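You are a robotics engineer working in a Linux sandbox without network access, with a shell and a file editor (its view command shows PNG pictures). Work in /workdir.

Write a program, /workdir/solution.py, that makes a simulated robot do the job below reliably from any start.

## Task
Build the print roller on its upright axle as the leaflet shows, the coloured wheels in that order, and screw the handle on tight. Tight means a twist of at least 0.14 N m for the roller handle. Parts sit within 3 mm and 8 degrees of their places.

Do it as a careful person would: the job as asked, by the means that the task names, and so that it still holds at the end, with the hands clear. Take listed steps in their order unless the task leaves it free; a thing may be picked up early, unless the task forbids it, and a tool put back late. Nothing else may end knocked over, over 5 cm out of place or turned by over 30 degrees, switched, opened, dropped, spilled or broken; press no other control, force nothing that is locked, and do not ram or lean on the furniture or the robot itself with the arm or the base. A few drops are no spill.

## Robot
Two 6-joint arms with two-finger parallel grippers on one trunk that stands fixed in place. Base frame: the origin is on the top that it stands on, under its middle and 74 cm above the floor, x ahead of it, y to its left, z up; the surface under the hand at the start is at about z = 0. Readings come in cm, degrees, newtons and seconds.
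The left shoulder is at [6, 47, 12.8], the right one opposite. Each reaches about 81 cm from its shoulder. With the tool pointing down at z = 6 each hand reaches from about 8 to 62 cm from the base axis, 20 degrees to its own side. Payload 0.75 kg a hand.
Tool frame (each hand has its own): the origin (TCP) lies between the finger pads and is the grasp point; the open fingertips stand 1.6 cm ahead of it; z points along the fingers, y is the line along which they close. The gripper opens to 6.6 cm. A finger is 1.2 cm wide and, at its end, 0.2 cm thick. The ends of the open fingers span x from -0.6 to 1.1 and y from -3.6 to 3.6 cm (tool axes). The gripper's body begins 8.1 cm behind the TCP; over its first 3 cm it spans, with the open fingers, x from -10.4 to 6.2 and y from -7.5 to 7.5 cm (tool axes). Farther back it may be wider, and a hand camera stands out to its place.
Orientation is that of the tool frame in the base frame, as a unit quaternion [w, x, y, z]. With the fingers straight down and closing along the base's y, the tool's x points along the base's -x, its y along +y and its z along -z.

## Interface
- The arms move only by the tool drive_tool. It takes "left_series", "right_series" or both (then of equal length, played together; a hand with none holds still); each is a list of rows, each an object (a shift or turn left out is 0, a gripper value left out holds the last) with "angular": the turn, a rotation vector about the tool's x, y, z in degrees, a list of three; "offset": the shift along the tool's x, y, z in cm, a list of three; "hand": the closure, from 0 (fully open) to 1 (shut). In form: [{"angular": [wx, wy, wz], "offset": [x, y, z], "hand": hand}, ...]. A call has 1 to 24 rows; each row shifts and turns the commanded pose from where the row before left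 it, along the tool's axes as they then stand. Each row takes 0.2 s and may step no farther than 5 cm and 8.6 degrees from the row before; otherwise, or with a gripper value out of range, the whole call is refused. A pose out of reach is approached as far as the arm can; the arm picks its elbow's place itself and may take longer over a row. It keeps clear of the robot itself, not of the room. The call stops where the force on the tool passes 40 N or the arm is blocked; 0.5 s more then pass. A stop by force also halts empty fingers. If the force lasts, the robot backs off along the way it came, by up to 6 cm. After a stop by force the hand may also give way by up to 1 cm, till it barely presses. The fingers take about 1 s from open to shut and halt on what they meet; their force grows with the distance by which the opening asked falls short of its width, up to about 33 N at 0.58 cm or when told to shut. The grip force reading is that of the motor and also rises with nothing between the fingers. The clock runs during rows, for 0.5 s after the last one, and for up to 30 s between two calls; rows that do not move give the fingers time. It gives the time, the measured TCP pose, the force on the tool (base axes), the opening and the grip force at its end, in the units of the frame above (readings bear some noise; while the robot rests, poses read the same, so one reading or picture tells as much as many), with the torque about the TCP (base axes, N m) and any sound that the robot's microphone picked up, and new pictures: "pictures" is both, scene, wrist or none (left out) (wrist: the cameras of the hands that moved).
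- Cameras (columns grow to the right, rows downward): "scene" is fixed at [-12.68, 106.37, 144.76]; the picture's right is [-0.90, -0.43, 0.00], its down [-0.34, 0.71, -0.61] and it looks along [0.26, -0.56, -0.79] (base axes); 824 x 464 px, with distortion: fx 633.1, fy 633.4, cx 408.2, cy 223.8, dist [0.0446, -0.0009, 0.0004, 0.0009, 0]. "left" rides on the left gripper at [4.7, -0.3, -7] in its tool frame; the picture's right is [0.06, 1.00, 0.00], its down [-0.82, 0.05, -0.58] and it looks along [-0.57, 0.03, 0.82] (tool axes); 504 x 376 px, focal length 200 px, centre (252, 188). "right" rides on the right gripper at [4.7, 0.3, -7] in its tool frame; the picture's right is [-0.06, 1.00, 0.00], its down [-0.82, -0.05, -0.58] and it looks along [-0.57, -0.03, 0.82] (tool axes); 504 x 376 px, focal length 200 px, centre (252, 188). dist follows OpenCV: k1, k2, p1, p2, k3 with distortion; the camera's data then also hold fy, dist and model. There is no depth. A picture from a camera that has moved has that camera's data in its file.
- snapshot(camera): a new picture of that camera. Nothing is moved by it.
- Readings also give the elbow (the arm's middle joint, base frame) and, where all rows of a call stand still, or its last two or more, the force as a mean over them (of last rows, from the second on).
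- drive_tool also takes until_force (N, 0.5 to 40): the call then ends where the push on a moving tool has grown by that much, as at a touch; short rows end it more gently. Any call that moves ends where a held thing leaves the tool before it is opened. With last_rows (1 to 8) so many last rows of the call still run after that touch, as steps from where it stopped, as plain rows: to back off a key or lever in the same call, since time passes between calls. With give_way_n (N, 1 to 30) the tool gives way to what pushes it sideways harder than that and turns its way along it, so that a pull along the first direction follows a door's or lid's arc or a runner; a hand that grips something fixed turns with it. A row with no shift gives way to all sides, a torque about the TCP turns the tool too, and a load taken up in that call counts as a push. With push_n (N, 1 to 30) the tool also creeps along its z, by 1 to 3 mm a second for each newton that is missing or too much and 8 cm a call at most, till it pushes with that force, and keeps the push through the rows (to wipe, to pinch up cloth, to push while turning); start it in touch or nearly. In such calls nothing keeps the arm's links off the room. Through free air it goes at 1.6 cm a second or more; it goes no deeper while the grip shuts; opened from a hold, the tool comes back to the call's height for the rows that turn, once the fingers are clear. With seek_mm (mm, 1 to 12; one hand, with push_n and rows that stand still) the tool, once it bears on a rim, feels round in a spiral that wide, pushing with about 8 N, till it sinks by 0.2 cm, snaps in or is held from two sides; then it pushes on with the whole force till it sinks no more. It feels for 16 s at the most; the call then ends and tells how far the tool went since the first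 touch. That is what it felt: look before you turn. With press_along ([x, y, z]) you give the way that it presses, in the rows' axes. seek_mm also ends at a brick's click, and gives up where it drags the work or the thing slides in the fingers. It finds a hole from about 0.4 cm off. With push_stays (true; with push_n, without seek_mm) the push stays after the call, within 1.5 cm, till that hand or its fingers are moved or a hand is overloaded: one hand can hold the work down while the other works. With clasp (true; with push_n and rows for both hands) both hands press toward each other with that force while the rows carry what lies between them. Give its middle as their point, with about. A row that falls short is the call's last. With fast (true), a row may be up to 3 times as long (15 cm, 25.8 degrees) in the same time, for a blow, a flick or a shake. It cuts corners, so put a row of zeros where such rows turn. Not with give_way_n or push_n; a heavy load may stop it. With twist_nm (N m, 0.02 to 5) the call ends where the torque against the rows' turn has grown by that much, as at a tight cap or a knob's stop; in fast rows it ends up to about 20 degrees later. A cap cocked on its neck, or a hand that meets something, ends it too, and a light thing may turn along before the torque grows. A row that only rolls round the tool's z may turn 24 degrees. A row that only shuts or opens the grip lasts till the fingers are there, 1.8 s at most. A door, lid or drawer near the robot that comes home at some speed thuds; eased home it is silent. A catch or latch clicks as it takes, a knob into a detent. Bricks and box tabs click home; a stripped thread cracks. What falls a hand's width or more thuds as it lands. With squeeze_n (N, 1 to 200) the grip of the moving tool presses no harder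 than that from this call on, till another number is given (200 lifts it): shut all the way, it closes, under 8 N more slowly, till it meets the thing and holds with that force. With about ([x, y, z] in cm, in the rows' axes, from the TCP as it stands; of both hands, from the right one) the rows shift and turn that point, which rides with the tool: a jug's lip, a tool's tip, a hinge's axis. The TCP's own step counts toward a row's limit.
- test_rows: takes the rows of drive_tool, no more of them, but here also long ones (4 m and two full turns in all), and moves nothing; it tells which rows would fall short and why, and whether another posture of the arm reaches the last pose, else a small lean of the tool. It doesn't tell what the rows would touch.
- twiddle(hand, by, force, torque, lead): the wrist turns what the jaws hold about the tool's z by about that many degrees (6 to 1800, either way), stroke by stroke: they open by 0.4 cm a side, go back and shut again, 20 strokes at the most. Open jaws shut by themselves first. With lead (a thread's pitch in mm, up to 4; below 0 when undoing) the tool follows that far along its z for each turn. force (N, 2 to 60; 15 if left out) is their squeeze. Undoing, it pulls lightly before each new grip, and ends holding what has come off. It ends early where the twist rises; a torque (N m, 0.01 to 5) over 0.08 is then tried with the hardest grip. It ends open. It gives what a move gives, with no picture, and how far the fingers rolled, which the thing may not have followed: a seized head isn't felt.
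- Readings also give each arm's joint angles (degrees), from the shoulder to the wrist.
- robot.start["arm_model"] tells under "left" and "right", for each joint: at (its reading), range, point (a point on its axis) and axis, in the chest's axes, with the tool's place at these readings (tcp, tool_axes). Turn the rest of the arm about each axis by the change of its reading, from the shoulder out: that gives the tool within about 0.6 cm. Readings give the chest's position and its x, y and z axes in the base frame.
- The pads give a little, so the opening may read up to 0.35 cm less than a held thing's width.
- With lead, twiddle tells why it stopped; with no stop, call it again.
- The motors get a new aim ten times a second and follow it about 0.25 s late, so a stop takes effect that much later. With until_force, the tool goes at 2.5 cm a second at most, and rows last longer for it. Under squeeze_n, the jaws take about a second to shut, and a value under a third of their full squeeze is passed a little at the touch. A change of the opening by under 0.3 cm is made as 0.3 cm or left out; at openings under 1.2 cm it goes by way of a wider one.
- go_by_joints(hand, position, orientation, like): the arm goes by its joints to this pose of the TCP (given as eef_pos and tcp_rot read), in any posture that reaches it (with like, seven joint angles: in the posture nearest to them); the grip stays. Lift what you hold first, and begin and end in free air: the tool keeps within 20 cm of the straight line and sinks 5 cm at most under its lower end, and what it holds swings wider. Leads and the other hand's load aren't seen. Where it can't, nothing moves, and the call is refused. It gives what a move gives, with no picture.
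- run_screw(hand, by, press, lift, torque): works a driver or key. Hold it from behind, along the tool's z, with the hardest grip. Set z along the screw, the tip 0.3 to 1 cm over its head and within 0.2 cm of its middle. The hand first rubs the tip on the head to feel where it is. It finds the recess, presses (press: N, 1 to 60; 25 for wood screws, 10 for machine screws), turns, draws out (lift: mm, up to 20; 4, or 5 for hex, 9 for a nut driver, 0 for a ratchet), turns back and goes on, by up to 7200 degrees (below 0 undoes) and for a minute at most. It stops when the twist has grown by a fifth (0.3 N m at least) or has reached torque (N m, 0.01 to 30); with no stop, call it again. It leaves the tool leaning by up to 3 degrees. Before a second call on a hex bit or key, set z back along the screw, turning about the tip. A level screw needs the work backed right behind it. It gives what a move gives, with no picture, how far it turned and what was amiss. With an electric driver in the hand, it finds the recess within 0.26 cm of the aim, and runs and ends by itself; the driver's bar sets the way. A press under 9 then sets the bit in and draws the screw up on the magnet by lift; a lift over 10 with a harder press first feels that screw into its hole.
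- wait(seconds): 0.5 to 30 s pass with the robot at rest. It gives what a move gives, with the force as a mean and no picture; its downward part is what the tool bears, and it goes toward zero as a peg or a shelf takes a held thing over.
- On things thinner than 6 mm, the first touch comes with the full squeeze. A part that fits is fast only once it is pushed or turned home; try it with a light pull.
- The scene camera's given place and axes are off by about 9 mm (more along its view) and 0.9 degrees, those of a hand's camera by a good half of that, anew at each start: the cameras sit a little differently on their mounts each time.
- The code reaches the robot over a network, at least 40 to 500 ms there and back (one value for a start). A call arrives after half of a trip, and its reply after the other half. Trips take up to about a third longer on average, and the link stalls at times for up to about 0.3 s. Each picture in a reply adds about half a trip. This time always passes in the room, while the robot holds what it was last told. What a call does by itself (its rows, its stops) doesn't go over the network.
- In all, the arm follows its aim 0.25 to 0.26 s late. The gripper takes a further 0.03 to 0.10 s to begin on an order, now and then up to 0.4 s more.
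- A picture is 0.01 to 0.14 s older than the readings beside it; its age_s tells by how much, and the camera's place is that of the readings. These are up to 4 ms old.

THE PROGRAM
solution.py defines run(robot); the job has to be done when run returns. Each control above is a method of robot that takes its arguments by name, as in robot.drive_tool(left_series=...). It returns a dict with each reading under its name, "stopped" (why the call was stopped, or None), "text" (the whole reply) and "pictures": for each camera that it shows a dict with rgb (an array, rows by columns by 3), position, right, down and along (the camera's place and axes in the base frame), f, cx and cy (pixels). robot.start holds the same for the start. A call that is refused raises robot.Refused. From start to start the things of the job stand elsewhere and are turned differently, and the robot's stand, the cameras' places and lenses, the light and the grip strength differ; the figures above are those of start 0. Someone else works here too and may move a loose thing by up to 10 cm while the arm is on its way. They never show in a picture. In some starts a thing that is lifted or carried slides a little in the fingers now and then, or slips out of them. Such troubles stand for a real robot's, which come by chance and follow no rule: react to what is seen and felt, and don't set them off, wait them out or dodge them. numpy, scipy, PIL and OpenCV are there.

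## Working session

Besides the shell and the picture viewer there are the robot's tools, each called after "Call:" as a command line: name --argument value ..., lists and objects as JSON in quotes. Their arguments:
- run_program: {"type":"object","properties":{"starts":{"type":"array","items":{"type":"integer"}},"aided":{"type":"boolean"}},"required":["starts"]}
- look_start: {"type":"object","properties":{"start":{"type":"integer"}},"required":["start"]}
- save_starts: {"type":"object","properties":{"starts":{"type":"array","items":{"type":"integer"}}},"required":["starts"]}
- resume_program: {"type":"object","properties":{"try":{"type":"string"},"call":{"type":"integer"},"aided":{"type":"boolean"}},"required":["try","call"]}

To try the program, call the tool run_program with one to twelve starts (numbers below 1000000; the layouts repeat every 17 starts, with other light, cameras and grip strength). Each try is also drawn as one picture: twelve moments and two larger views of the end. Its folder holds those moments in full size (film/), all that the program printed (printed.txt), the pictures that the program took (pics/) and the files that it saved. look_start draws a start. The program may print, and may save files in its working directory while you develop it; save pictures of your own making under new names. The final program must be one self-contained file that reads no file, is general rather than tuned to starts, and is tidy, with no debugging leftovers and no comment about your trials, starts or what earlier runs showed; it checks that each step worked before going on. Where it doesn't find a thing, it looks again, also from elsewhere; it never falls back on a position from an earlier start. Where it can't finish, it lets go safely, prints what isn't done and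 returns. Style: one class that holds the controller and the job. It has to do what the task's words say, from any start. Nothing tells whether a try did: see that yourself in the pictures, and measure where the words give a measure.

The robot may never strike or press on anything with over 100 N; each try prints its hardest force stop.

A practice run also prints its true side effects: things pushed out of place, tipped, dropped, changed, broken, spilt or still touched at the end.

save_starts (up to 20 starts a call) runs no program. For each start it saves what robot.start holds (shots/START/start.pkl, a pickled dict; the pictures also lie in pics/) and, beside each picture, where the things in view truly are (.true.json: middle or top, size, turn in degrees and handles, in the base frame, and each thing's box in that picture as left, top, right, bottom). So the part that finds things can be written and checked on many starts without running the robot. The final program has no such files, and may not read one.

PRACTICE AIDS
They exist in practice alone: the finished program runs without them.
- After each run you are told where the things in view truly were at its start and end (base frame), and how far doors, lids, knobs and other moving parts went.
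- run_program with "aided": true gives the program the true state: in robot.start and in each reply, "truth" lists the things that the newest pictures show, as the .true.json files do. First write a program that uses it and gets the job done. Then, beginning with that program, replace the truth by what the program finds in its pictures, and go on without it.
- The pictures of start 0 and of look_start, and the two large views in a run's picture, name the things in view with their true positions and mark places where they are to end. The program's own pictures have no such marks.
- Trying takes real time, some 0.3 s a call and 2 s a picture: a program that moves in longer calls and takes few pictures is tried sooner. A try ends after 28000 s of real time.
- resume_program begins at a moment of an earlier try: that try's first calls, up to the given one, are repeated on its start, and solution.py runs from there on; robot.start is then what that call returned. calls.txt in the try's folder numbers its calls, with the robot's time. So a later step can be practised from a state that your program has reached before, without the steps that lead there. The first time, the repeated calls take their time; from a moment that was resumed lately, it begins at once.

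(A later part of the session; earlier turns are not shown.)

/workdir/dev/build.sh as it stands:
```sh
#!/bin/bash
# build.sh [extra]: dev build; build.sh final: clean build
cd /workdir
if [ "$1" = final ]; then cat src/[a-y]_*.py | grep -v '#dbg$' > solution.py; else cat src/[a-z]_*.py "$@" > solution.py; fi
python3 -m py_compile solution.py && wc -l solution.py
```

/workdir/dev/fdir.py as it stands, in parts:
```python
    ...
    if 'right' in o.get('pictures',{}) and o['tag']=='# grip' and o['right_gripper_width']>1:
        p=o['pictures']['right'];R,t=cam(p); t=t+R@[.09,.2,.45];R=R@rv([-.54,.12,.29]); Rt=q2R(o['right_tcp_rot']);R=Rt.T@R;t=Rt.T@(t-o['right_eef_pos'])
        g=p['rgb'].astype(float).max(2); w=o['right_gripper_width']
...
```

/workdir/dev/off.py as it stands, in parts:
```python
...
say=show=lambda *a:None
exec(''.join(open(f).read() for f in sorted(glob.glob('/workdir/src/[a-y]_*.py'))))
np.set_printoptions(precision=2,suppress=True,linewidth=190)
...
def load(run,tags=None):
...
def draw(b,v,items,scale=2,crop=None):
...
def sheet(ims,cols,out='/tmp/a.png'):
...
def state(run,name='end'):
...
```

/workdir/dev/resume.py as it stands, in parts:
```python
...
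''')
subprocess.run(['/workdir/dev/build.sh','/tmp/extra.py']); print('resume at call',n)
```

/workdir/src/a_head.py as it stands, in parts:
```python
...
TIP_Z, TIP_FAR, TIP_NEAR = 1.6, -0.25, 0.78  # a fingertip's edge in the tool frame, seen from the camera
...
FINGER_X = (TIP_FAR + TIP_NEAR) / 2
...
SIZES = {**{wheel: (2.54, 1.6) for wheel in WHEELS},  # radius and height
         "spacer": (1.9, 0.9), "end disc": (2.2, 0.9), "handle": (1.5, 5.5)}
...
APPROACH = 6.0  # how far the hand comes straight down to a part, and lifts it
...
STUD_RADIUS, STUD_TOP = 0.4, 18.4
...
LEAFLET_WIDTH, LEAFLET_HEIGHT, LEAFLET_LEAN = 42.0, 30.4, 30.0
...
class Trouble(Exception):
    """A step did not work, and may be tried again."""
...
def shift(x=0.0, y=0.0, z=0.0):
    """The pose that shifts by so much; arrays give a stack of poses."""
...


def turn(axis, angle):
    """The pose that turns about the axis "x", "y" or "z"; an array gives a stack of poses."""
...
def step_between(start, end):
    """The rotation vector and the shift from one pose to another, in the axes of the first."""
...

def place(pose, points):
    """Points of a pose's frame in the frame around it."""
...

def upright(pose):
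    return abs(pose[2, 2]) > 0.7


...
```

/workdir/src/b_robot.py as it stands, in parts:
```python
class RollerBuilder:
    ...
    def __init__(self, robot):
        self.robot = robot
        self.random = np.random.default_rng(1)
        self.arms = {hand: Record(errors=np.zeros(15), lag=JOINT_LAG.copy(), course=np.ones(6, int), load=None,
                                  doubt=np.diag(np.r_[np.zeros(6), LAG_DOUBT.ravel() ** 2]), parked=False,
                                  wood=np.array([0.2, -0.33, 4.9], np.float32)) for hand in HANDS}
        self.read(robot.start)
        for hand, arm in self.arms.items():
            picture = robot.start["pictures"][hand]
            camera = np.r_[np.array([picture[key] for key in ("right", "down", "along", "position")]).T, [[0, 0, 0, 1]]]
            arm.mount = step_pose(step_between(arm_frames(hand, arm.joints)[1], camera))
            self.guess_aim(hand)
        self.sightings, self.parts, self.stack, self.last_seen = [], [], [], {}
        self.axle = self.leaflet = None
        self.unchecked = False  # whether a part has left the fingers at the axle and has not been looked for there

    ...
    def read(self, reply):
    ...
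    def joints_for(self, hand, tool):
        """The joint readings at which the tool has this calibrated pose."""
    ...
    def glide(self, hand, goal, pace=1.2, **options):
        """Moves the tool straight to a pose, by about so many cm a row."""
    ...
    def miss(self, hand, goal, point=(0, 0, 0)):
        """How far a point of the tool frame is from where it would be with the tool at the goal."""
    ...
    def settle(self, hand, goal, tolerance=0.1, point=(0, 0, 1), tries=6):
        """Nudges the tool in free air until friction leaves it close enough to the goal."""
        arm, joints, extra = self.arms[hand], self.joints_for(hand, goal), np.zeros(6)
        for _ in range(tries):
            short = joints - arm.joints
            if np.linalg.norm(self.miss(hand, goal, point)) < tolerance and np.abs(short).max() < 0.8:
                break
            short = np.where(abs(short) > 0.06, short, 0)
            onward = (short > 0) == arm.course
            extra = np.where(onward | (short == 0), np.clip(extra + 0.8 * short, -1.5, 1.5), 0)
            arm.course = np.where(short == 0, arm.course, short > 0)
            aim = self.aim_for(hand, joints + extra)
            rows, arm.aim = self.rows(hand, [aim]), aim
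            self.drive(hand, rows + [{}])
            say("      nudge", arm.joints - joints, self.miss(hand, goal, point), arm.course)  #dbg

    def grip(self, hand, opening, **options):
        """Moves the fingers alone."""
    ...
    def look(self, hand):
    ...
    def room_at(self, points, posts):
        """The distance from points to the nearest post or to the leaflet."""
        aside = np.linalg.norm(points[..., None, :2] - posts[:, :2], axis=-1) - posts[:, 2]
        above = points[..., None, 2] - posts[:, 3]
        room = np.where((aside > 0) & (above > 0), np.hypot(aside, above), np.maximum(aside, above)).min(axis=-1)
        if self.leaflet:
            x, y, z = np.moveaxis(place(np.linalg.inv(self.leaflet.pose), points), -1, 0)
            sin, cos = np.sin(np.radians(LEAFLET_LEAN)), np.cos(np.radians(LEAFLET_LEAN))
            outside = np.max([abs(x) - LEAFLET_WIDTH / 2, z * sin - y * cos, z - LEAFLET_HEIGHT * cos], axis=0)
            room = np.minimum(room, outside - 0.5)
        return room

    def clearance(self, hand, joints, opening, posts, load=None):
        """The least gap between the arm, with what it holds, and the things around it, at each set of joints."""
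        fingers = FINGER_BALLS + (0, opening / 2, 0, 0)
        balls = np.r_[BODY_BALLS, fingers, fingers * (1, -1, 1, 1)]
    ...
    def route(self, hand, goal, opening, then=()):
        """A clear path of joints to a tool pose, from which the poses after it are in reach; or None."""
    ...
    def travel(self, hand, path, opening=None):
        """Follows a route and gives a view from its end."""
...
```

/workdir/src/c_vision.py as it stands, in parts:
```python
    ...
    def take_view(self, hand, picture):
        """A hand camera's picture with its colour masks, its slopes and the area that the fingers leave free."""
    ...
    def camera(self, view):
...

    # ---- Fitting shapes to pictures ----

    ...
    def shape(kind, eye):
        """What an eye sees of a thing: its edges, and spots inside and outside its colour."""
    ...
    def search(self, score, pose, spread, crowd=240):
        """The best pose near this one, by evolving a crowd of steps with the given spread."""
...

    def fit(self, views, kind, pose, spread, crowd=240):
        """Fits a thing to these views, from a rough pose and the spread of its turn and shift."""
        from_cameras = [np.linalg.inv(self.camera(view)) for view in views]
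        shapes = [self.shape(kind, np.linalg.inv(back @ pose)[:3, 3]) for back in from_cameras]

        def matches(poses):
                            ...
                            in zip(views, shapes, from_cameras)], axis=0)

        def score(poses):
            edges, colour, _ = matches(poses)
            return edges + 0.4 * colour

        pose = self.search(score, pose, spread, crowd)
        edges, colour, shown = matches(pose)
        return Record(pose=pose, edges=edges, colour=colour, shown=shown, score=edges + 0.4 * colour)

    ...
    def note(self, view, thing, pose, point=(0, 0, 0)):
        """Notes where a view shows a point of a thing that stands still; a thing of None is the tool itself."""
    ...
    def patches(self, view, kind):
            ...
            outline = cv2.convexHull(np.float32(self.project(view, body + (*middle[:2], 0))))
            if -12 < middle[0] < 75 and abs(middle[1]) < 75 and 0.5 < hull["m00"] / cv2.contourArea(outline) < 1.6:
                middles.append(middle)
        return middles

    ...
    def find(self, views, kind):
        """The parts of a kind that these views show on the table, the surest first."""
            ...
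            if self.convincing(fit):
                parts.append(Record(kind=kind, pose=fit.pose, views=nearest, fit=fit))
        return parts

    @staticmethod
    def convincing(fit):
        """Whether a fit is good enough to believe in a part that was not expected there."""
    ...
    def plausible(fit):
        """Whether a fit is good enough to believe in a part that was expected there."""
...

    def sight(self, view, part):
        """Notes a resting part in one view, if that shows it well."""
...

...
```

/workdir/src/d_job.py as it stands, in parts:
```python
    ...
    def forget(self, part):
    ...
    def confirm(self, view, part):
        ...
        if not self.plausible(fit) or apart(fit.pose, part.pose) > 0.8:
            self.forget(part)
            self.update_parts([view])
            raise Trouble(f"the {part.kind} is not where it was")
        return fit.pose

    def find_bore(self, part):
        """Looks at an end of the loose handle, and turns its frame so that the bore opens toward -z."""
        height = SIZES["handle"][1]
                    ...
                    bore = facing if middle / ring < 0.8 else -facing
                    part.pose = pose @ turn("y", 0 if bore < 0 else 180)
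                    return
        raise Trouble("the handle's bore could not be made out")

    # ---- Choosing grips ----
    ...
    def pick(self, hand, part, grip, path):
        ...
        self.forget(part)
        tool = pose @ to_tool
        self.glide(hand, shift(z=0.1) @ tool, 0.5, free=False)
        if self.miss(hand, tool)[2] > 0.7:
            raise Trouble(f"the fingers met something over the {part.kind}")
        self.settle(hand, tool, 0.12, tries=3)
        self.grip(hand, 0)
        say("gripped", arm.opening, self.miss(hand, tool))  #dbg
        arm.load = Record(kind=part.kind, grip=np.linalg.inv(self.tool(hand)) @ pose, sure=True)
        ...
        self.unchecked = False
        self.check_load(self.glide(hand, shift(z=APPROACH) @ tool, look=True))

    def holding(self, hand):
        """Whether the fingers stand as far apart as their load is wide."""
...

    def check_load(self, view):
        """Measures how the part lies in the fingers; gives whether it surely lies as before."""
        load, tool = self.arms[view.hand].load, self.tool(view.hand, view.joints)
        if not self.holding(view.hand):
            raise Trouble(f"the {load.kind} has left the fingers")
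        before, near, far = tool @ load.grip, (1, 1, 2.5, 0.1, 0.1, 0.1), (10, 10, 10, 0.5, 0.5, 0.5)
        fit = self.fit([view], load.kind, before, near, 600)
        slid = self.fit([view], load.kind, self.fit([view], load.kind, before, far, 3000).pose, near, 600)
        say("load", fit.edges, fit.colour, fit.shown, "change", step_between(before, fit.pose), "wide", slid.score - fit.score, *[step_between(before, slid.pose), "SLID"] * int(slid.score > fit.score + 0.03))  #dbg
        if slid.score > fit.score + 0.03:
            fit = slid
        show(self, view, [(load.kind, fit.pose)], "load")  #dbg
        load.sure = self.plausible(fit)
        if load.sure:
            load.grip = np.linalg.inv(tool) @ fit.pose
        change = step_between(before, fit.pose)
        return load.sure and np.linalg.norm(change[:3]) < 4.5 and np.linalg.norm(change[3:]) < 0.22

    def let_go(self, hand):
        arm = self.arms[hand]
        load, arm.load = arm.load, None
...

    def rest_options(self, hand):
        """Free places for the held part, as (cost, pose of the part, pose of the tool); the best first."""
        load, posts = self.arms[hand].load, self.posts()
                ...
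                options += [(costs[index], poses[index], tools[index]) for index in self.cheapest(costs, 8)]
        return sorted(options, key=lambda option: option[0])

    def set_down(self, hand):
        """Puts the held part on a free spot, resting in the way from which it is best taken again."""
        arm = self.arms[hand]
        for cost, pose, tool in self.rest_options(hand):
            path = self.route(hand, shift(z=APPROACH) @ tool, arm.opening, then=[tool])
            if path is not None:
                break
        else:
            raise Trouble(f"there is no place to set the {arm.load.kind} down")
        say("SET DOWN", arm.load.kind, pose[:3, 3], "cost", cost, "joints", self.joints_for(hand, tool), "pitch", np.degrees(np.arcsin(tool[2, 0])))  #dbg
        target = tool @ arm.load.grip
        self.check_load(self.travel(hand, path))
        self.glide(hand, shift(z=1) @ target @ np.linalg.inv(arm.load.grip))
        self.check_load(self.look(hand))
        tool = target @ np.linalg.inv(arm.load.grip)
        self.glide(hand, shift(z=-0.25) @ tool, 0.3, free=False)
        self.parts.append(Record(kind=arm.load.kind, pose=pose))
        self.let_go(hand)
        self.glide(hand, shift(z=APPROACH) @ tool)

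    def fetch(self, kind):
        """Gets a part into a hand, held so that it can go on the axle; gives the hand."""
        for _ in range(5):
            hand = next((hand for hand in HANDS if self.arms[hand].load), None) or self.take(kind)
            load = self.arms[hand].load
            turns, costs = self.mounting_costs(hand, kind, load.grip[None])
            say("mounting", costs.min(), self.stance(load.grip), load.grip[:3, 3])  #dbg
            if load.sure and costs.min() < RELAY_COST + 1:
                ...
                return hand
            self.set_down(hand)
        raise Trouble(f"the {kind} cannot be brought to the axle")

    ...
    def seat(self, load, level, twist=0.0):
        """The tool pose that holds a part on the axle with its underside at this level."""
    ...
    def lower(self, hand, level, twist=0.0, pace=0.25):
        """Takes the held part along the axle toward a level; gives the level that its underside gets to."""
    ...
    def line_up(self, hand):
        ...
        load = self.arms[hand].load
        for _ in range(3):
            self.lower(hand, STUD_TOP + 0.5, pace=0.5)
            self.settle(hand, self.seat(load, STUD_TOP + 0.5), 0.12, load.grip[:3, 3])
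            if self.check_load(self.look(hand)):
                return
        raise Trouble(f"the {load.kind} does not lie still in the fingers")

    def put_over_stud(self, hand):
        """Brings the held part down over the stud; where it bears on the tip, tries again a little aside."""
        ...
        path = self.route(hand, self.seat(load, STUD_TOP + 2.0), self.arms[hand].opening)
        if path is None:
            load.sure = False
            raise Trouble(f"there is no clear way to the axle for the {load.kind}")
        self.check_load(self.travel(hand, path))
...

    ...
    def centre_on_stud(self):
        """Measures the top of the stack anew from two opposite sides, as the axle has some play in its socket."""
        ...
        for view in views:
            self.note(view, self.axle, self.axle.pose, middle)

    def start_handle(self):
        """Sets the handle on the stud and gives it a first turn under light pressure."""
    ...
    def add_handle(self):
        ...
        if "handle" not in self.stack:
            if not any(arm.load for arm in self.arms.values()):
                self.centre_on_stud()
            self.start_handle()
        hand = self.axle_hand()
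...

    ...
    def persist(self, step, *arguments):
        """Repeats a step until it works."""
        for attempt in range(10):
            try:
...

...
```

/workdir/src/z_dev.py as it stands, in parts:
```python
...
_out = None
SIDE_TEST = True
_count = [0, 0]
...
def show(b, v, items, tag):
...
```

View /tmp/a.png

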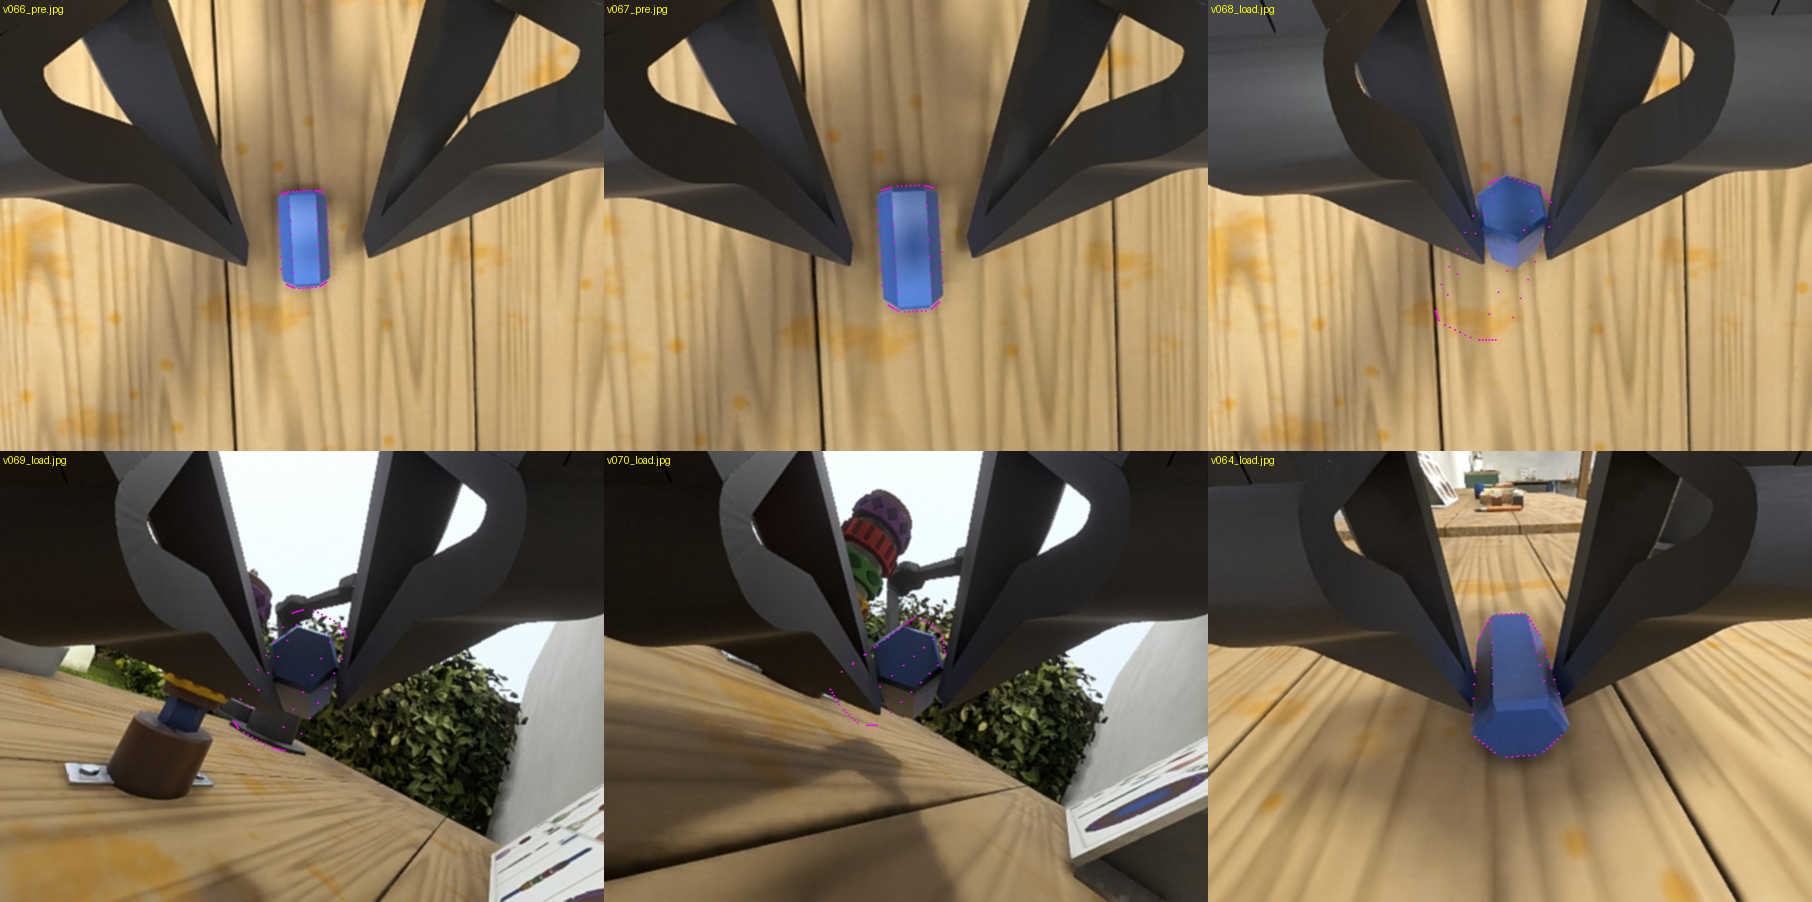

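```bash
cd /workdir/runs/015_start1; grep -n -B9 'gripped.* 0.83' out.txt | cut -c1-220; grep -h gripped ../01[1-5]*/out.txt | tr '\n' ';'; echo; cat ../015_start*/out.txt | grep nudge | cut -c1-140 | head -40
```

```text
134-[144] TAKE red wheel [41.5  -5.05  0.8 ] left cost 0.28 joints [-50.52  52.62  48.35 -15.68  62.66  44.37] pitch -22.0
135-[145]    follow left 23 t 328.4 miss [-0.05  0.68 -1.29  0.18  1.04 -0.21] xyz [-0.01 -0.04 -0.05] F [-5.6, 7.5, -0.6] w 6.61 course [0 1 0 0 0 0]
136-[145] confirm red wheel 0.75 0.94 1.0 moved [0.   0.   2.1  0.02 0.02 0.  ]
137-[146]    follow left 5 t 330.4 miss [-0.    0.23 -0.68  0.15  0.02 -0.05] xyz [ 0.18 -0.15  0.16] F [0.7, -0.9, 2.0] w 6.61 course [0 1 1 0 0 0]
138-[146] confirm red wheel 0.72 0.94 1.0 moved [0.   0.   1.48 0.03 0.03 0.  ]
139-[147]    follow left 6 t 332.3 miss [-0.02 -0.32  0.31  0.18 -0.27  0.05] xyz [0.04 0.02 0.17] F [0.3, -1.6, 1.5] w 6.61 course [1 1 1 0 0 1]
140-[148]       nudge [ 0.02 -0.01  0.37 -0.13 -0.17  0.14] [-0.07  0.07 -0.19] [1 1 0 0 1 1]
141-[149]       nudge [ 0.09  0.1   0.15 -0.13  0.07  0.17] [-0.02  0.11 -0.2 ] [1 1 0 1 1 0]
142-[150]       nudge [ 0.06 -0.4   0.07  0.13 -0.32 -0.21] [ 0.2  -0.05  0.42] [0 0 0 1 0 0]
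143:[151] gripped 5.15 [ 0.34 -0.23  0.83]
[59] gripped 5.13 [-0.06 -0.06 -0.07];[78] gripped 3.66 [-0.02 -0.04 -0.12];[100] gripped 5.13 [ 0.19 -0.06  0.15];[122] gripped 3.64 [-0.13 -0.11  0.06];[148] gripped 3.64 [ 0.07 -0.02 -0.08];[65] gripped 5.12 [-0.03 -0.06 -0.14];[91] gripped 3.67 [ 0.02  0.06 -0.14];[109] gripped 5.15 [ 0.01  0.04 -0.09];[128] gripped 3.64 [ 0.24  0.05 -0.11];[151] gripped 5.15 [ 0.34 -0.23  0.83];[177] gripped 3.64 [ 0.04  0.04 -0.  ];[196] gripped 5.15 [-0.05  0.02  0.  ];[222] gripped 4.23 [ 0.09 -0.    0.08];[265] gripped 2.86 [-0.01 -0.1  -0.23];[287] gripped 2.86 [-0.01 -0.03 -0.05];[73] gripped 5.12 [ 0.06 -0.01  0.03];[97] gripped 3.66 [-0.02  0.03 -0.16];[119] gripped 5.12 [-0.01  0.01 -0.07];[146] gripped 3.66 [-0.01 -0.01 -0.13];[173] gripped 5.15 [ 0.04  0.   -0.06];[198] gripped 3.66 [-0.01 -0.04 -0.04];[217] gripped 5.15 [ 0.02  0.02 -0.05];[236] gripped 4.22 [-0.05  0.08 -0.06];[266] gripped 2.77 [ 0.08 -0.14  0.01];[284] gripped 2.84 [-0.02  0.03 -0.13];[301] gripped 2.48 [0.02 0.1  0.01];
[64]       nudge [-0.09  0.14  0.05  0.13  0.05  0.09] [-0.02 -0.06 -0.09] [1 1 1 0 1 1]
[74]       nudge [ 0.09  0.47 -0.86 -0.15  0.83  0.2 ] [-0.05  0.   -0.05] [0 1 0 1 1 0]
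[75]       nudge [-0.14  0.1  -0.32  0.27  0.34  0.01] [ 0.03 -0.04  0.06] [0 0 1 1 0 0]
[90]       nudge [-0.07  0.1   0.05  0.24 -0.09 -0.39] [-0.    0.02 -0.11] [0 0 1 1 0 0]
[127]       nudge [ 0.22  0.17 -0.01 -0.35 -0.17  0.57] [ 0.03 -0.03 -0.06] [1 1 1 1 0 0]
[148]       nudge [ 0.02 -0.01  0.37 -0.13 -0.17  0.14] [-0.07  0.07 -0.19] [1 1 0 0 1 1]
[149]       nudge [ 0.09  0.1   0.15 -0.13  0.07  0.17] [-0.02  0.11 -0.2 ] [1 1 0 1 1 0]
[150]       nudge [ 0.06 -0.4   0.07  0.13 -0.32 -0.21] [ 0.2  -0.05  0.42] [0 0 0 1 0 0]
[157]       nudge [-0.07  0.06  0.2  -0.32 -0.34  0.03] [-0.14 -0.13 -0.16] [1 1 1 0 0 1]
[158]       nudge [ 0.08  0.02 -0.57 -0.26  0.77  0.2 ] [-0.03  0.06  0.24] [1 0 0 1 1 1]
[159]       nudge [-0.   -0.23  0.    0.26  0.08 -0.17] [0.05 0.09 0.19] [0 0 1 1 0 0]
[160]       nudge [-0.02 -0.12  0.37 -0.15 -0.32 -0.07] [-0.09 -0.   -0.11] [0 1 1 0 0 1]
[161]       nudge [-0.08 -0.11 -0.02 -0.17  0.38 -0.02] [-0.16  0.07  0.05] [0 1 0 1 1 1]
[162]       nudge [-0.07 -0.06 -0.08  0.16  0.04  0.04] [ 0.01 -0.01  0.1 ] [1 1 0 1 0 1]
[185]       nudge [ 0.07 -0.01 -0.14 -0.32  0.29  0.27] [-0.08  0.02  0.07] [1 1 0 0 1 1]
[201]       nudge [-0.05 -0.11  0.37 -0.11 -0.29  0.03] [-0.08 -0.01 -0.11] [0 0 1 1 0 0]
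[202]       nudge [-0.04 -0.04  0.17  0.08 -0.03  0.03] [-0.03  0.04 -0.06] [0 1 0 1 1 0]
[220]       nudge [ 0.08  0.05  0.41 -0.13 -0.46  0.08] [-0.07 -0.02 -0.23] [1 0 1 0 0 0]
[221]       nudge [-0.03 -0.13  0.17  0.02 -0.21 -0.25] [ 0.01 -0.01  0.02] [0 0 0 1 1 0]
[228]       nudge [ 0.12 -0.7   0.83 -0.02 -0.45  0.21] [-0.15 -0.05  0.26] [1 1 0 1 1 1]
[229]       nudge [ 0.04 -0.01  0.24  0.04  0.01  0.04] [-0.07 -0.03 -0.14] [0 1 0 1 1 0]
[230]       nudge [-0.07  0.31 -0.09 -0.04 -0.19  0.  ] [ 0.14  0.08 -0.24] [0 1 0 1 1 0]
[231]       nudge [-0.03 -0.35  0.33  0.13  0.34 -0.07] [-0.12 -0.21  0.11] [1 0 1 1 1 0]
[232]       nudge [-0.08 -0.44  0.94  0.17 -0.93 -0.29] [ 0.05  0.05 -0.01] [1 1 0 0 0 1]
[233]       nudge [-0.05 -0.05  0.23  0.1  -0.46 -0.21] [ 0.06  0.09 -0.03] [1 1 0 0 1 1]
[237]       nudge [-0.21  0.45 -0.25  0.3   0.25 -0.39] [ 0.1  -0.03 -0.34] [0 1 1 1 0 0]
[238]       nudge [-0.24  0.03  0.12  0.31 -0.23 -0.42] [ 0.14 -0.   -0.07] [1 0 1 0 0 1]
[264]       nudge [ 0.01 -0.02  0.12 -0.33 -0.25  0.21] [ 0.05 -0.03 -0.02] [1 1 1 0 0 1]
[284]       nudge [ 0.03  0.23 -0.   -0.05 -0.13  0.11] [-0.   -0.   -0.19] [1 1 1 0 1 1]
[285]       nudge [ 0.01  0.2   0.53 -0.   -0.2  -0.09] [-0.14 -0.21 -0.34] [1 0 1 0 1 0]
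[286]       nudge [ 0.01  0.16  0.03 -0.04  0.1  -0.12] [-0.03 -0.07 -0.1 ] [1 0 0 0 1 1]
[79]       nudge [ 0.16 -0.21  0.12 -0.33 -0.05  0.37] [-0.    0.07  0.09] [0 1 1 1 0 1]
[96]       nudge [-0.01  0.06  0.11  0.06 -0.26  0.16] [ 0.01  0.01 -0.09] [1 1 1 1 0 1]
[106]       nudge [-0.11  0.35 -0.24  0.32  0.13  0.12] [ 0.07 -0.05 -0.15] [0 1 1 1 0 1]
[107]       nudge [ 0.1   0.42 -0.1  -0.05  0.11 -0.06] [ 0.07  0.   -0.28] [1 0 1 0 0 0]
[125]       nudge [-0.    0.15  0.07  0.1   0.02  0.23] [ 0.02  0.03 -0.17] [1 0 1 0 0 1]
[126]       nudge [-0.02 -0.08 -0.29 -0.18 -0.06 -0.51] [ 0.01 -0.14  0.27] [1 0 0 0 0 0]
[127]       nudge [ 0.13  0.25 -0.28  0.15 -0.04 -0.42] [ 0.22 -0.04 -0.02] [1 1 1 1 0 1]
[128]       nudge [ 0.11  0.21 -0.06 -0.17 -0.07  0.49] [ 0.07 -0.05 -0.11] [0 0 1 0 0 1]
[129]       nudge [-0.26 -0.08  0.02  0.38  0.48 -0.64] [-0.19  0.11 -0.03] [0 0 1 1 1 0]
```

```bash
cd /workdir/runs; grep -h SLID 015_start2/out.txt | cut -c1-200; cat 01[345]*/out.txt | grep ' load ' | grep -v SLID | awk '{print $3,$4,$5}' | sort -n | tr '\n' ';' | cut -c1-1500
```

```text
[77] load 0.53 0.94 0.87 change [-2.51 -2.18 -0.2   0.13 -0.14 -0.32] wide 0.07 [-1.75 -0.84  5.24 -0.18  0.18 -0.59] SLID
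[123] load 0.49 0.94 0.89 change [ 0.6  -0.4  -0.55  0.06 -0.02 -0.38] wide 0.11 [ 0.09  1.02  2.22 -0.04 -0.   -0.55] SLID
0.54 0.94 0.87;0.54 0.94 0.88;0.54 0.95 0.65;0.55 0.86 0.86;0.55 0.94 0.86;0.55 0.94 0.87;0.55 0.94 0.87;0.55 0.94 0.9;0.56 0.86 0.86;0.56 0.95 0.65;0.56 0.95 0.65;0.57 0.94 0.85;0.57 0.94 0.85;0.57 0.94 0.87;0.57 0.94 0.87;0.57 0.94 0.88;0.58 0.94 0.87;0.58 0.94 0.9;0.58 0.94 0.9;0.58 0.95 0.72;0.59 0.94 0.87;0.59 0.94 0.9;0.59 0.95 0.89;0.6 0.94 0.85;0.6 0.94 0.85;0.6 0.94 0.87;0.61 0.94 0.86;0.61 0.94 0.86;0.61 0.94 0.86;0.61 0.94 0.86;0.61 0.94 0.87;0.61 0.94 0.87;0.61 0.94 0.87;0.61 0.94 0.9;0.61 0.94 0.9;0.61 0.94 0.91;0.62 0.94 0.85;0.62 0.94 0.88;0.62 0.94 0.89;0.62 0.95 0.75;0.63 0.85 0.86;0.63 0.94 0.86;0.63 0.94 0.9;0.63 0.94 0.9;0.63 0.95 0.76;0.63 0.95 0.89;0.64 0.94 0.87;0.64 0.94 0.87;0.64 0.94 0.87;0.64 0.94 0.88;0.64 0.94 0.89;0.64 0.95 0.89;0.65 0.94 0.87;0.65 0.94 0.88;0.65 0.94 0.88;0.65 0.94 0.88;0.65 0.94 0.89;0.65 0.95 0.88;0.66 0.94 0.88;0.66 0.94 0.9;0.66 0.94 0.9;0.66 0.95 0.76;0.68 0.94 0.88;0.68 0.94 0.9;0.68 0.94 0.9;0.68 0.94 0.9;0.69 0.94 0.88;0.69 0.94 0.9;0.69 0.94 0.9;0.69 0.95 0.88;0.7 0.94 0.9;0.7 0.94 0.9;0.72 0.95 0.88;
```

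```bash
cd /workdir; cp -r src /tmp/src_015; python3 - <<'EOF'
import re
def sub(f, a, b):
    s=open(f).read(); assert s.count(a)==1, (f, a, s.count(a)); open(f,'w').write(s.replace(a,b))
B,C,D='src/b_robot.py','src/c_vision.py','src/d_job.py'
sub(B,'''        room = np.where((aside > 0) & (above > 0), np.hypot(aside, above), np.maximum(aside, above)).min(axis=-1)
        if self.leaflet:
            x, y, z = np.moveaxis(place(np.linalg.inv(self.leaflet.pose), points), -1, 0)
            sin, cos = np.sin(np.radians(LEAFLET_LEAN)), np.cos(np.radians(LEAFLET_LEAN))
            outside = np.max([abs(x) - LEAFLET_WIDTH / 2, z * sin - y * cos, z - LEAFLET_HEIGHT * cos], axis=0)
            room = np.minimum(room, outside - 0.5)
        return room
''','''        room = np.where((aside > 0) & (above > 0), np.hypot(aside, above), np.maximum(aside, above)).min(axis=-1)
        return np.minimum(room, self.off_leaflet(points) - 0.5)

    def off_leaflet(self, points):
        """How far points lie outside the leaflet and the space behind it."""
        if self.leaflet is None:
            return np.full(points.shape[:-1], np.inf)
        x, y, z = np.moveaxis(place(np.linalg.inv(self.leaflet.pose), points), -1, 0)
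        sin, cos = np.sin(np.radians(LEAFLET_LEAN)), np.cos(np.radians(LEAFLET_LEAN))
        return np.max([abs(x) - LEAFLET_WIDTH / 2, z * sin - y * cos, z - LEAFLET_HEIGHT * cos], axis=0)
''')
sub(B,'''            if np.linalg.norm(self.miss(hand, goal, point)) < tolerance and np.abs(short).max() < 0.8:
                break
            short = np.where(abs(short) > 0.06, short, 0)
            onward = (short > 0) == arm.course
''','''            if np.linalg.norm(self.miss(hand, goal, point) * (1, 1, 0.5)) < tolerance and np.abs(short).max() < 1.0:
                break
            onward = (short > 0) == arm.course
            short = np.where(abs(short) > np.where(onward, 0.06, 0.14), short, 0)
''')
sub(C,'''    def fit(self, views, kind, pose, spread, crowd=240):
        """Fits a thing to these views, from a rough pose and the spread of its turn and shift."""
        from_cameras''','''    def fit(self, views, kind, pose, spread, crowd=240, axes=None):
        """Fits a thing to views, from a rough pose and the spread of its turn and shift in its own or other axes."""
        offset = np.eye(4) if axes is None else np.linalg.inv(axes) @ pose
        from_cameras''')
sub(C,'''            edges, colour, _ = matches(poses)
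            return edges + 0.4 * colour

        pose = self.search(score, pose, spread, crowd)
''','''            edges, colour, _ = matches(poses @ offset)
            return edges + 0.4 * colour

        pose = self.search(score, pose @ np.linalg.inv(offset), spread, crowd) @ offset
''')
sub(C,'''            if -12 < middle[0] < 75 and abs(middle[1]) < 75 and 0.5 < hull["m00"] / cv2.contourArea(outline) < 1.6:
                middles.append(middle)
''','''            printed = self.off_leaflet(np.linspace(middle, self.camera(view)[:3, 3], 30)).min() < 0
            on_table = -12 < middle[0] < 75 and abs(middle[1]) < 75 and not printed
            if on_table and 0.5 < hull["m00"] / cv2.contourArea(outline) < 1.6:
                middles.append(middle)
''')
sub(C,'''                parts.append(Record(kind=kind, pose=fit.pose, views=nearest, fit=fit))
        return parts
''','''                parts.append(Record(kind=kind, pose=fit.pose, views=nearest, fit=fit))
        return sorted(parts, key=lambda part: -part.fit.score - 0.1 * len(part.views))
''')
sub(C,'''    def sight(self, view, part):''','''    def fit_held(self, view, kind, pose):
        """Fits a part that may have slid, rolled and swung between the finger pads from this pose."""
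        pads = self.tool(view.hand, view.joints) @ shift(FINGER_X, 0, TIP_Z / 2)
        guesses = [pads @ turn("y", swing) @ np.linalg.inv(pads) @ pose @ turn("z", roll)
                   for swing, roll in product(range(-90, 91, 18), (0, 30) if kind == "handle" else (0,))]
        fits = [self.fit([view], kind, guess, (0, 7, 0, 0.6, 0, 0.6), axes=pads) for guess in guesses]
        fits = [self.fit([view], kind, fit.pose, (2, 2, 10, 0.1, 0.1, 0.1), 600)
                for fit in sorted(fits, key=lambda fit: fit.score)[-3:]]
        return max(fits, key=lambda fit: fit.score)

    def sight(self, view, part):''')
sub(D,'''        before, near, far = tool @ load.grip, (1, 1, 2.5, 0.1, 0.1, 0.1), (10, 10, 10, 0.5, 0.5, 0.5)
        fit = self.fit([view], load.kind, before, near, 600)
        slid = self.fit([view], load.kind, self.fit([view], load.kind, before, far, 3000).pose, near, 600)
''','''        before = tool @ load.grip
        fit = self.fit([view], load.kind, before, (1, 1, 2.5, 0.1, 0.1, 0.1), 600)
        slid = self.fit_held(view, load.kind, before)
''')
sub(D,'''                    part.pose = pose @ turn("y", 0 if bore < 0 else 180)
                    return
        raise Trouble("the handle's bore could not be made out")
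''','''                    part.pose = pose @ turn("y", 0 if bore < 0 else 180)
                    return
''')
sub(D,'''        """Looks at an end of the loose handle, and turns its frame so that the bore opens toward -z."""''',
'''        """Looks at an end of the loose handle, if one can be seen, and turns its frame so that the bore is at -z."""''')
sub(D,'''        self.settle(hand, tool, 0.12, tries=3)
        self.grip(hand, 0)
''','''        self.settle(hand, tool, 0.16, tries=4)
        if np.linalg.norm(self.miss(hand, tool)) > 0.5:
            raise Trouble(f"the fingers do not come to rest at the {part.kind}")
        self.grip(hand, 0)
''')
sub(D,'''        self.forget(part)
        tool = pose @ to_tool
        self.glide(hand, shift(z=0.1)''','''        tool = pose @ to_tool
        self.glide(hand, shift(z=0.1)''')
sub(D,'''        if self.miss(hand, tool)[2] > 0.7:
            raise''','''        if self.miss(hand, tool)[2] > 0.7:
            self.forget(part)
            raise''')
sub(D,'''        self.grip(hand, 0)
        say("gripped"''','''        self.forget(part)
        self.grip(hand, 0)
        say("gripped"''')
sub(D,'''        for cost, pose, tool in self.rest_options(hand):
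            path = self.route(hand, shift(z=APPROACH) @ tool, arm.opening, then=[tool])
            if path is not None:
                break
        else:
            raise Trouble(f"there is no place to set the {arm.load.kind} down")
        say("SET DOWN", arm.load.kind, pose[:3, 3], "cost", cost, "joints", self.joints_for(hand, tool), "pitch", np.degrees(np.arcsin(tool[2, 0])))  #dbg
        target = tool @ arm.load.grip
        self.check_load(self.travel(hand, path))
        self.glide(hand, shift(z=1) @ target @ np.linalg.inv(arm.load.grip))
        self.check_load(self.look(hand))
        tool = target @ np.linalg.inv(arm.load.grip)
        self.glide(hand, shift(z=-0.25) @ tool, 0.3, free=False)
''','''        for pose, tool in self.rest_options(hand):
            path = self.route(hand, shift(z=APPROACH) @ tool, arm.opening, then=[tool])
            if path is not None:
                break
        else:
            raise Trouble(f"there is no place to set the {arm.load.kind} down")
        say("SET DOWN", arm.load.kind, pose[:3, 3], "joints", self.joints_for(hand, tool), "pitch", np.degrees(np.arcsin(tool[2, 0])))  #dbg
        target, planned = tool @ arm.load.grip, arm.load.grip
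        view = self.travel(hand, path)
        for height in (1.0, None):
            self.check_load(view)
            if np.linalg.norm(step_between(planned, arm.load.grip)[:3]) > 9:
                raise Trouble(f"the {arm.load.kind} has swung in the fingers")
            tool = target @ np.linalg.inv(arm.load.grip)
            view = height and self.glide(hand, shift(z=height) @ tool, look=True)
        self.glide(hand, shift(z=-0.25) @ tool, 0.3, free=False)
''')
sub(D,'''        """Free places for the held part, as (cost, pose of the part, pose of the tool); the best first."""''','''        """Free places for the held part, as poses of the part and of the tool; the best first."""''')
sub(D,'''        return sorted(options, key=lambda option: option[0])''','''        return [option[1:] for option in sorted(options, key=lambda option: option[0])]''')
EOF
cat > /tmp/t.py <<'EOF'
import sys; sys.path.insert(0,'/workdir/dev')
from off import *
b,L=state('015_start1'); by={o.get('n'):o for o in L}
# handle pose before slide
ims=[]
v=view(b,by[282],'right'); tool=b.tool('right')
p=b.find([v],'handle'); print(len(p))
pose=p[0].pose if p else None
if pose is None:
    v=view(b,by[281],'right'); pose=b.find([v],'handle')[0].pose
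b.read(by[287]); grip=np.linalg.inv(b.tool('right'))@pose
for n in (288,291,294):
    v=view(b,by[n],'right') if 'right_eef_pos' in by[n] else b.take_view('right',by[n]['pictures']['right'])
    tool=b.tool('right'); t=time.time()
    f=b.fit_held(v,'handle',tool@grip)
    g=np.linalg.inv(tool)@f.pose
    print(n,round(f.edges,2),round(f.colour,2),round(f.shown,2),g[:3,3],g[:3,2],g[1,:3],time.time()-t)
    ims.append(draw(b,v,[('handle',f.pose)],3,420))
sheet(ims,3)
EOF
python3 /tmp/t.py
```

```text
1
288 0.63 0.95 0.82 [-1.95 -0.02  3.32] [-0.2   0.    0.98] [-0.92  0.4   0.  ] 1.5609679222106934
291 0.49 0.89 0.65 [-1.15 -0.06  0.6 ] [ 0.76 -0.03 -0.64] [-0.97  0.22 -0.03] 1.4656634330749512
294 0.55 0.83 0.58 [-1.02 -0.06  0.58] [ 0.73  0.01 -0.68] [-0.86  0.5   0.01] 1.4465556144714355
```

View /tmp/a.png

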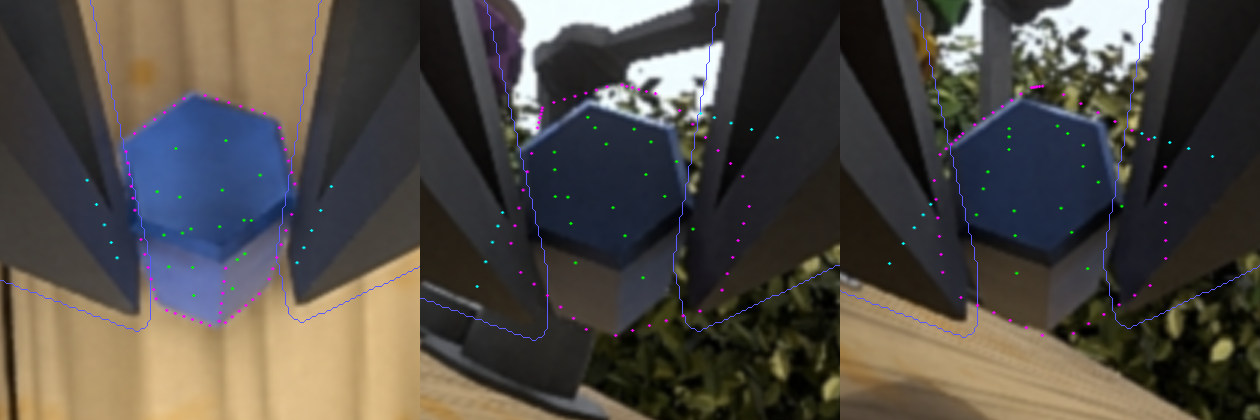

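```bash
cd /workdir; cat > /tmp/ed.py <<'EOF'
def sub(f, a, b):
    f='/workdir/src/'+{'A':'a_head','B':'b_robot','C':'c_vision','D':'d_job','Z':'z_dev'}[f]+'.py'
    s=open(f).read(); assert s.count(a)==1, (f, a, s.count(a)); open(f,'w').write(s.replace(a,b))
def between(f, a, b, new):
    f='/workdir/src/'+{'A':'a_head','B':'b_robot','C':'c_vision','D':'d_job','Z':'z_dev'}[f]+'.py'
    s=open(f).read(); assert s.count(a)==1, (f, a, s.count(a)); i=s.index(a); j=s.index(b,i); open(f,'w').write(s[:i]+new+s[j:])
EOF
cp /tmp/ed.py dev/ed.py; python3 - <<'EOF'
import sys; sys.path.insert(0,'/workdir/dev')
from ed import *
between('C','    def fit_held(','    def sight(','''    def fit_held(self, view, kind, pose):
        """Fits a part that may have slid, rolled and swung between the finger pads from this pose."""
        pads = self.tool(view.hand, view.joints) @ shift(FINGER_X, 0, TIP_Z / 2)
        rolls, slides = ((0, 30), (-2, 0, 2)) if kind == "handle" else ((0,), (0,))
        guesses = [pads @ turn("y", swing) @ np.linalg.inv(pads) @ pose @ turn("z", roll) @ shift(z=slide)
                   for swing, roll, slide in product(range(-80, 81, 20), rolls, slides)]
        fits = [self.fit([view], kind, guess, (0, 7, 0, 0.6, 0, 0.6), axes=pads) for guess in guesses]
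        fits = [self.fit([view], kind, fit.pose, (2, 2, 10, 0.1, 0.1, 0.1), 600)
                for fit in sorted(fits, key=lambda fit: fit.score)[-3:]]
        return max(fits, key=lambda fit: fit.score)

''')
between('D','    def check_load(','    def let_go(','''    def check_load(self, view):
        """Measures how the part lies in the fingers; gives whether it surely lies as before."""
        load, tool = self.arms[view.hand].load, self.tool(view.hand, view.joints)
        if not self.holding(view.hand):
            raise Trouble(f"the {load.kind} has left the fingers")
        before = tool @ load.grip
        fit = self.fit([view], load.kind, before, (1, 1, 2.5, 0.1, 0.1, 0.1), 600)
        say("load", fit.edges, fit.colour, fit.shown, "change", step_between(before, fit.pose))  #dbg
        load.sure = self.plausible(fit)
        if fit.edges < 0.55 or not load.sure or not alike(before, fit.pose):
            slid = self.fit_held(view, load.kind, before)
            say("  wide", slid.edges, slid.colour, slid.shown, step_between(before, slid.pose), *["SLID"] * int(slid.score > fit.score + 0.03))  #dbg
            if slid.score > fit.score + 0.03:
                fit, load.sure = slid, self.convincing(slid)
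        show(self, view, [(load.kind, fit.pose)], "load")  #dbg
        if load.sure:
            load.grip = np.linalg.inv(tool) @ fit.pose
        return load.sure and alike(before, fit.pose)

''')
sub('A','''def upright(pose):''','''def alike(pose, other, angle=4.5, distance=0.22):
    step = step_between(pose, other)
    return np.linalg.norm(step[:3]) < angle and np.linalg.norm(step[3:]) < distance


def upright(pose):''')
between('D','    def set_down(','    def fetch(','''    def set_down(self, hand):
        """Puts the held part on a free spot, resting in the way from which it is best taken again."""
        arm, load = self.arms[hand], self.arms[hand].load
        if not load.sure:  # take it to hang straight from the fingertips
            load.grip = shift(FINGER_X, 0, 1.0 + SIZES[load.kind][1] / 3) @ turn("x", 180)
        for pose, tool in self.rest_options(hand):
            path = self.route(hand, shift(z=APPROACH) @ tool, arm.opening, then=[tool])
            if path is not None:
                break
        else:
            raise Trouble(f"there is no place to set the {load.kind} down")
        say("SET DOWN", load.kind, pose[:3, 3], "joints", self.joints_for(hand, tool), "pitch", np.degrees(np.arcsin(tool[2, 0])))  #dbg
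        target, planned = tool @ load.grip, load.grip

        def over_spot(view, height):
            self.check_load(view)
            if not alike(planned, load.grip, 10, 1.5):
                raise Trouble(f"the {load.kind} has swung in the fingers")
            return shift(z=height) @ target @ np.linalg.inv(load.grip)

        view = self.glide(hand, over_spot(self.travel(hand, path), 1.0), look=True)
        self.glide(hand, over_spot(view, -0.25), 0.3, free=False)
        self.parts.append(Record(kind=load.kind, pose=pose))
        self.let_go(hand)
        self.glide(hand, shift(z=APPROACH) @ tool)

''')
sub('D','''        if path is None:
            load.sure = False
            raise Trouble(f"there is no clear way''','''        if path is None:
            self.set_down(hand)
            raise Trouble(f"there is no clear way''')
sub('D','''        load.sure = False
        raise Trouble(f"the {load.kind} does not go over the stud")''','''        self.set_down(hand)
        raise Trouble(f"the {load.kind} does not go over the stud")''')
sub('D','''        self.check_load(self.travel(hand, path))
        step = 0.22''','''        planned = load.grip
        self.check_load(self.travel(hand, path))
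        step = 0.22''')
sub('Z','SIDE_TEST = True','SIDE_TEST = False')
EOF
python3 /tmp/t.py
```

```text
1
288 0.64 0.95 0.9 [-2.02 -0.03  3.42] [-0.19  0.01  0.98] [-0.92  0.38  0.01] 2.3721306324005127
291 0.65 0.95 0.87 [-3.11 -0.04  2.52] [ 0.72  0.02 -0.69] [-0.85  0.53  0.02] 2.6697146892547607
294 0.64 0.95 0.88 [-3.19 -0.06  2.75] [ 0.71  0.01 -0.71] [-0.82  0.57  0.01] 2.4482595920562744
```

```bash
cd /workdir; python3 - <<'EOF'
import sys; sys.path.insert(0,'/workdir/dev')
from ed import *
sub('D','''    def check_load(self, view):
        """Measures how the part lies in the fingers; gives whether it surely lies as before."""''','''    def measure_load(self, view):
        """Measures how the part lies in the fingers."""''')
sub('D','''        return load.sure and alike(before, fit.pose)
''','''
    def check_load(self, view):
        """Makes sure that the part lies in the fingers about as before."""
        load = self.arms[view.hand].load
        before = load.grip
        self.measure_load(view)
        if not alike(before, load.grip):
            raise Trouble(f"the {load.kind} has moved in the fingers")
''')
sub('D','self.check_load(self.glide(hand, shift(z=APPROACH) @ tool, look=True))','self.measure_load(self.glide(hand, shift(z=APPROACH) @ tool, look=True))')
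between('D','        target, planned = tool @','        self.parts.append(Record(kind=load.kind','''        self.check_load(self.travel(hand, path))
        self.check_load(self.glide(hand, shift(z=1.0) @ tool, look=True))
        self.glide(hand, shift(z=-0.25) @ tool, 0.3, free=False)
''')
sub('D','''        planned = load.grip
''','')
between('D','''        for _ in range(3):
            self.lower(hand, STUD_TOP + 0.5''','    def put_over_stud','''        self.lower(hand, STUD_TOP + 0.5, pace=0.5)
        self.settle(hand, self.seat(load, STUD_TOP + 0.5), 0.12, load.grip[:3, 3])
        self.check_load(self.look(hand))
        if not load.sure:
            raise Trouble(f"the {load.kind} cannot be made out in the fingers")

''')
sub('A','''def alike(pose, other, angle=4.5, distance=0.22):
    step = step_between(pose, other)
    return np.linalg.norm(step[:3]) < angle and np.linalg.norm(step[3:]) < distance
''','''def alike(pose, other):
    """Whether two poses differ by no more than two measurements of the same one may."""
    step = step_between(pose, other)
    return np.linalg.norm(step[:3]) < 4.5 and np.linalg.norm(step[3:]) < 0.22
''')
sub('D','for attempt in range(10):','for attempt in range(14):')
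sub('D','''            if not any(arm.load for arm in self.arms.values()):
                self.centre_on_stud()
''','''            if not self.centred and not any(arm.load for arm in self.arms.values()):
                self.centre_on_stud()
''')
sub('D','''            self.note(view, self.axle, self.axle.pose, middle)
''','''            self.note(view, self.axle, self.axle.pose, middle)
        self.centred = True
''')
sub('D','''        self.check_load(self.travel(hand, path))
        step = 0.22''','''        self.check_load(self.travel(hand, path))
        self.centred = False
        step = 0.22''')
sub('B','''        self.unchecked = False  #''','''        self.centred = False  # whether the top of the stack has been measured since it was last touched
        self.unchecked = False  #''')
EOF
cat > dev/rep.sh <<'EOF'
#!/bin/bash
# rep.sh RUNPREFIX: short report of each try
cd /workdir
for d in runs/$1_*; do echo "== $d: $(tail -n +1 $d/printed.txt | cut -c1-200 | head -3) | t $(tail -1 $d/calls.txt)"
grep -e TROUBLE -e SLID -e Error -e 'new place' -e 'stopped in' -e TEST -e 'ON AXLE' -e skipped $d/out.txt | cut -c1-${W:-150} | head -${N:-14}
echo "   setdowns $(grep -c 'SET DOWN' $d/out.txt) surveys $(grep -c '^\[[0-9]*\] survey' $d/out.txt) lowers $(grep -c 'lower 17.45' $d/out.txt) twists $(grep -c -E 'lower 15.7 -?(5|10) ' $d/out.txt) strokes $(grep -c stroke $d/out.txt) $(grep cpu $d/out.txt)"
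done
EOF
chmod +x dev/rep.sh; dev/build.sh
```

```text
1485 solution.py
```

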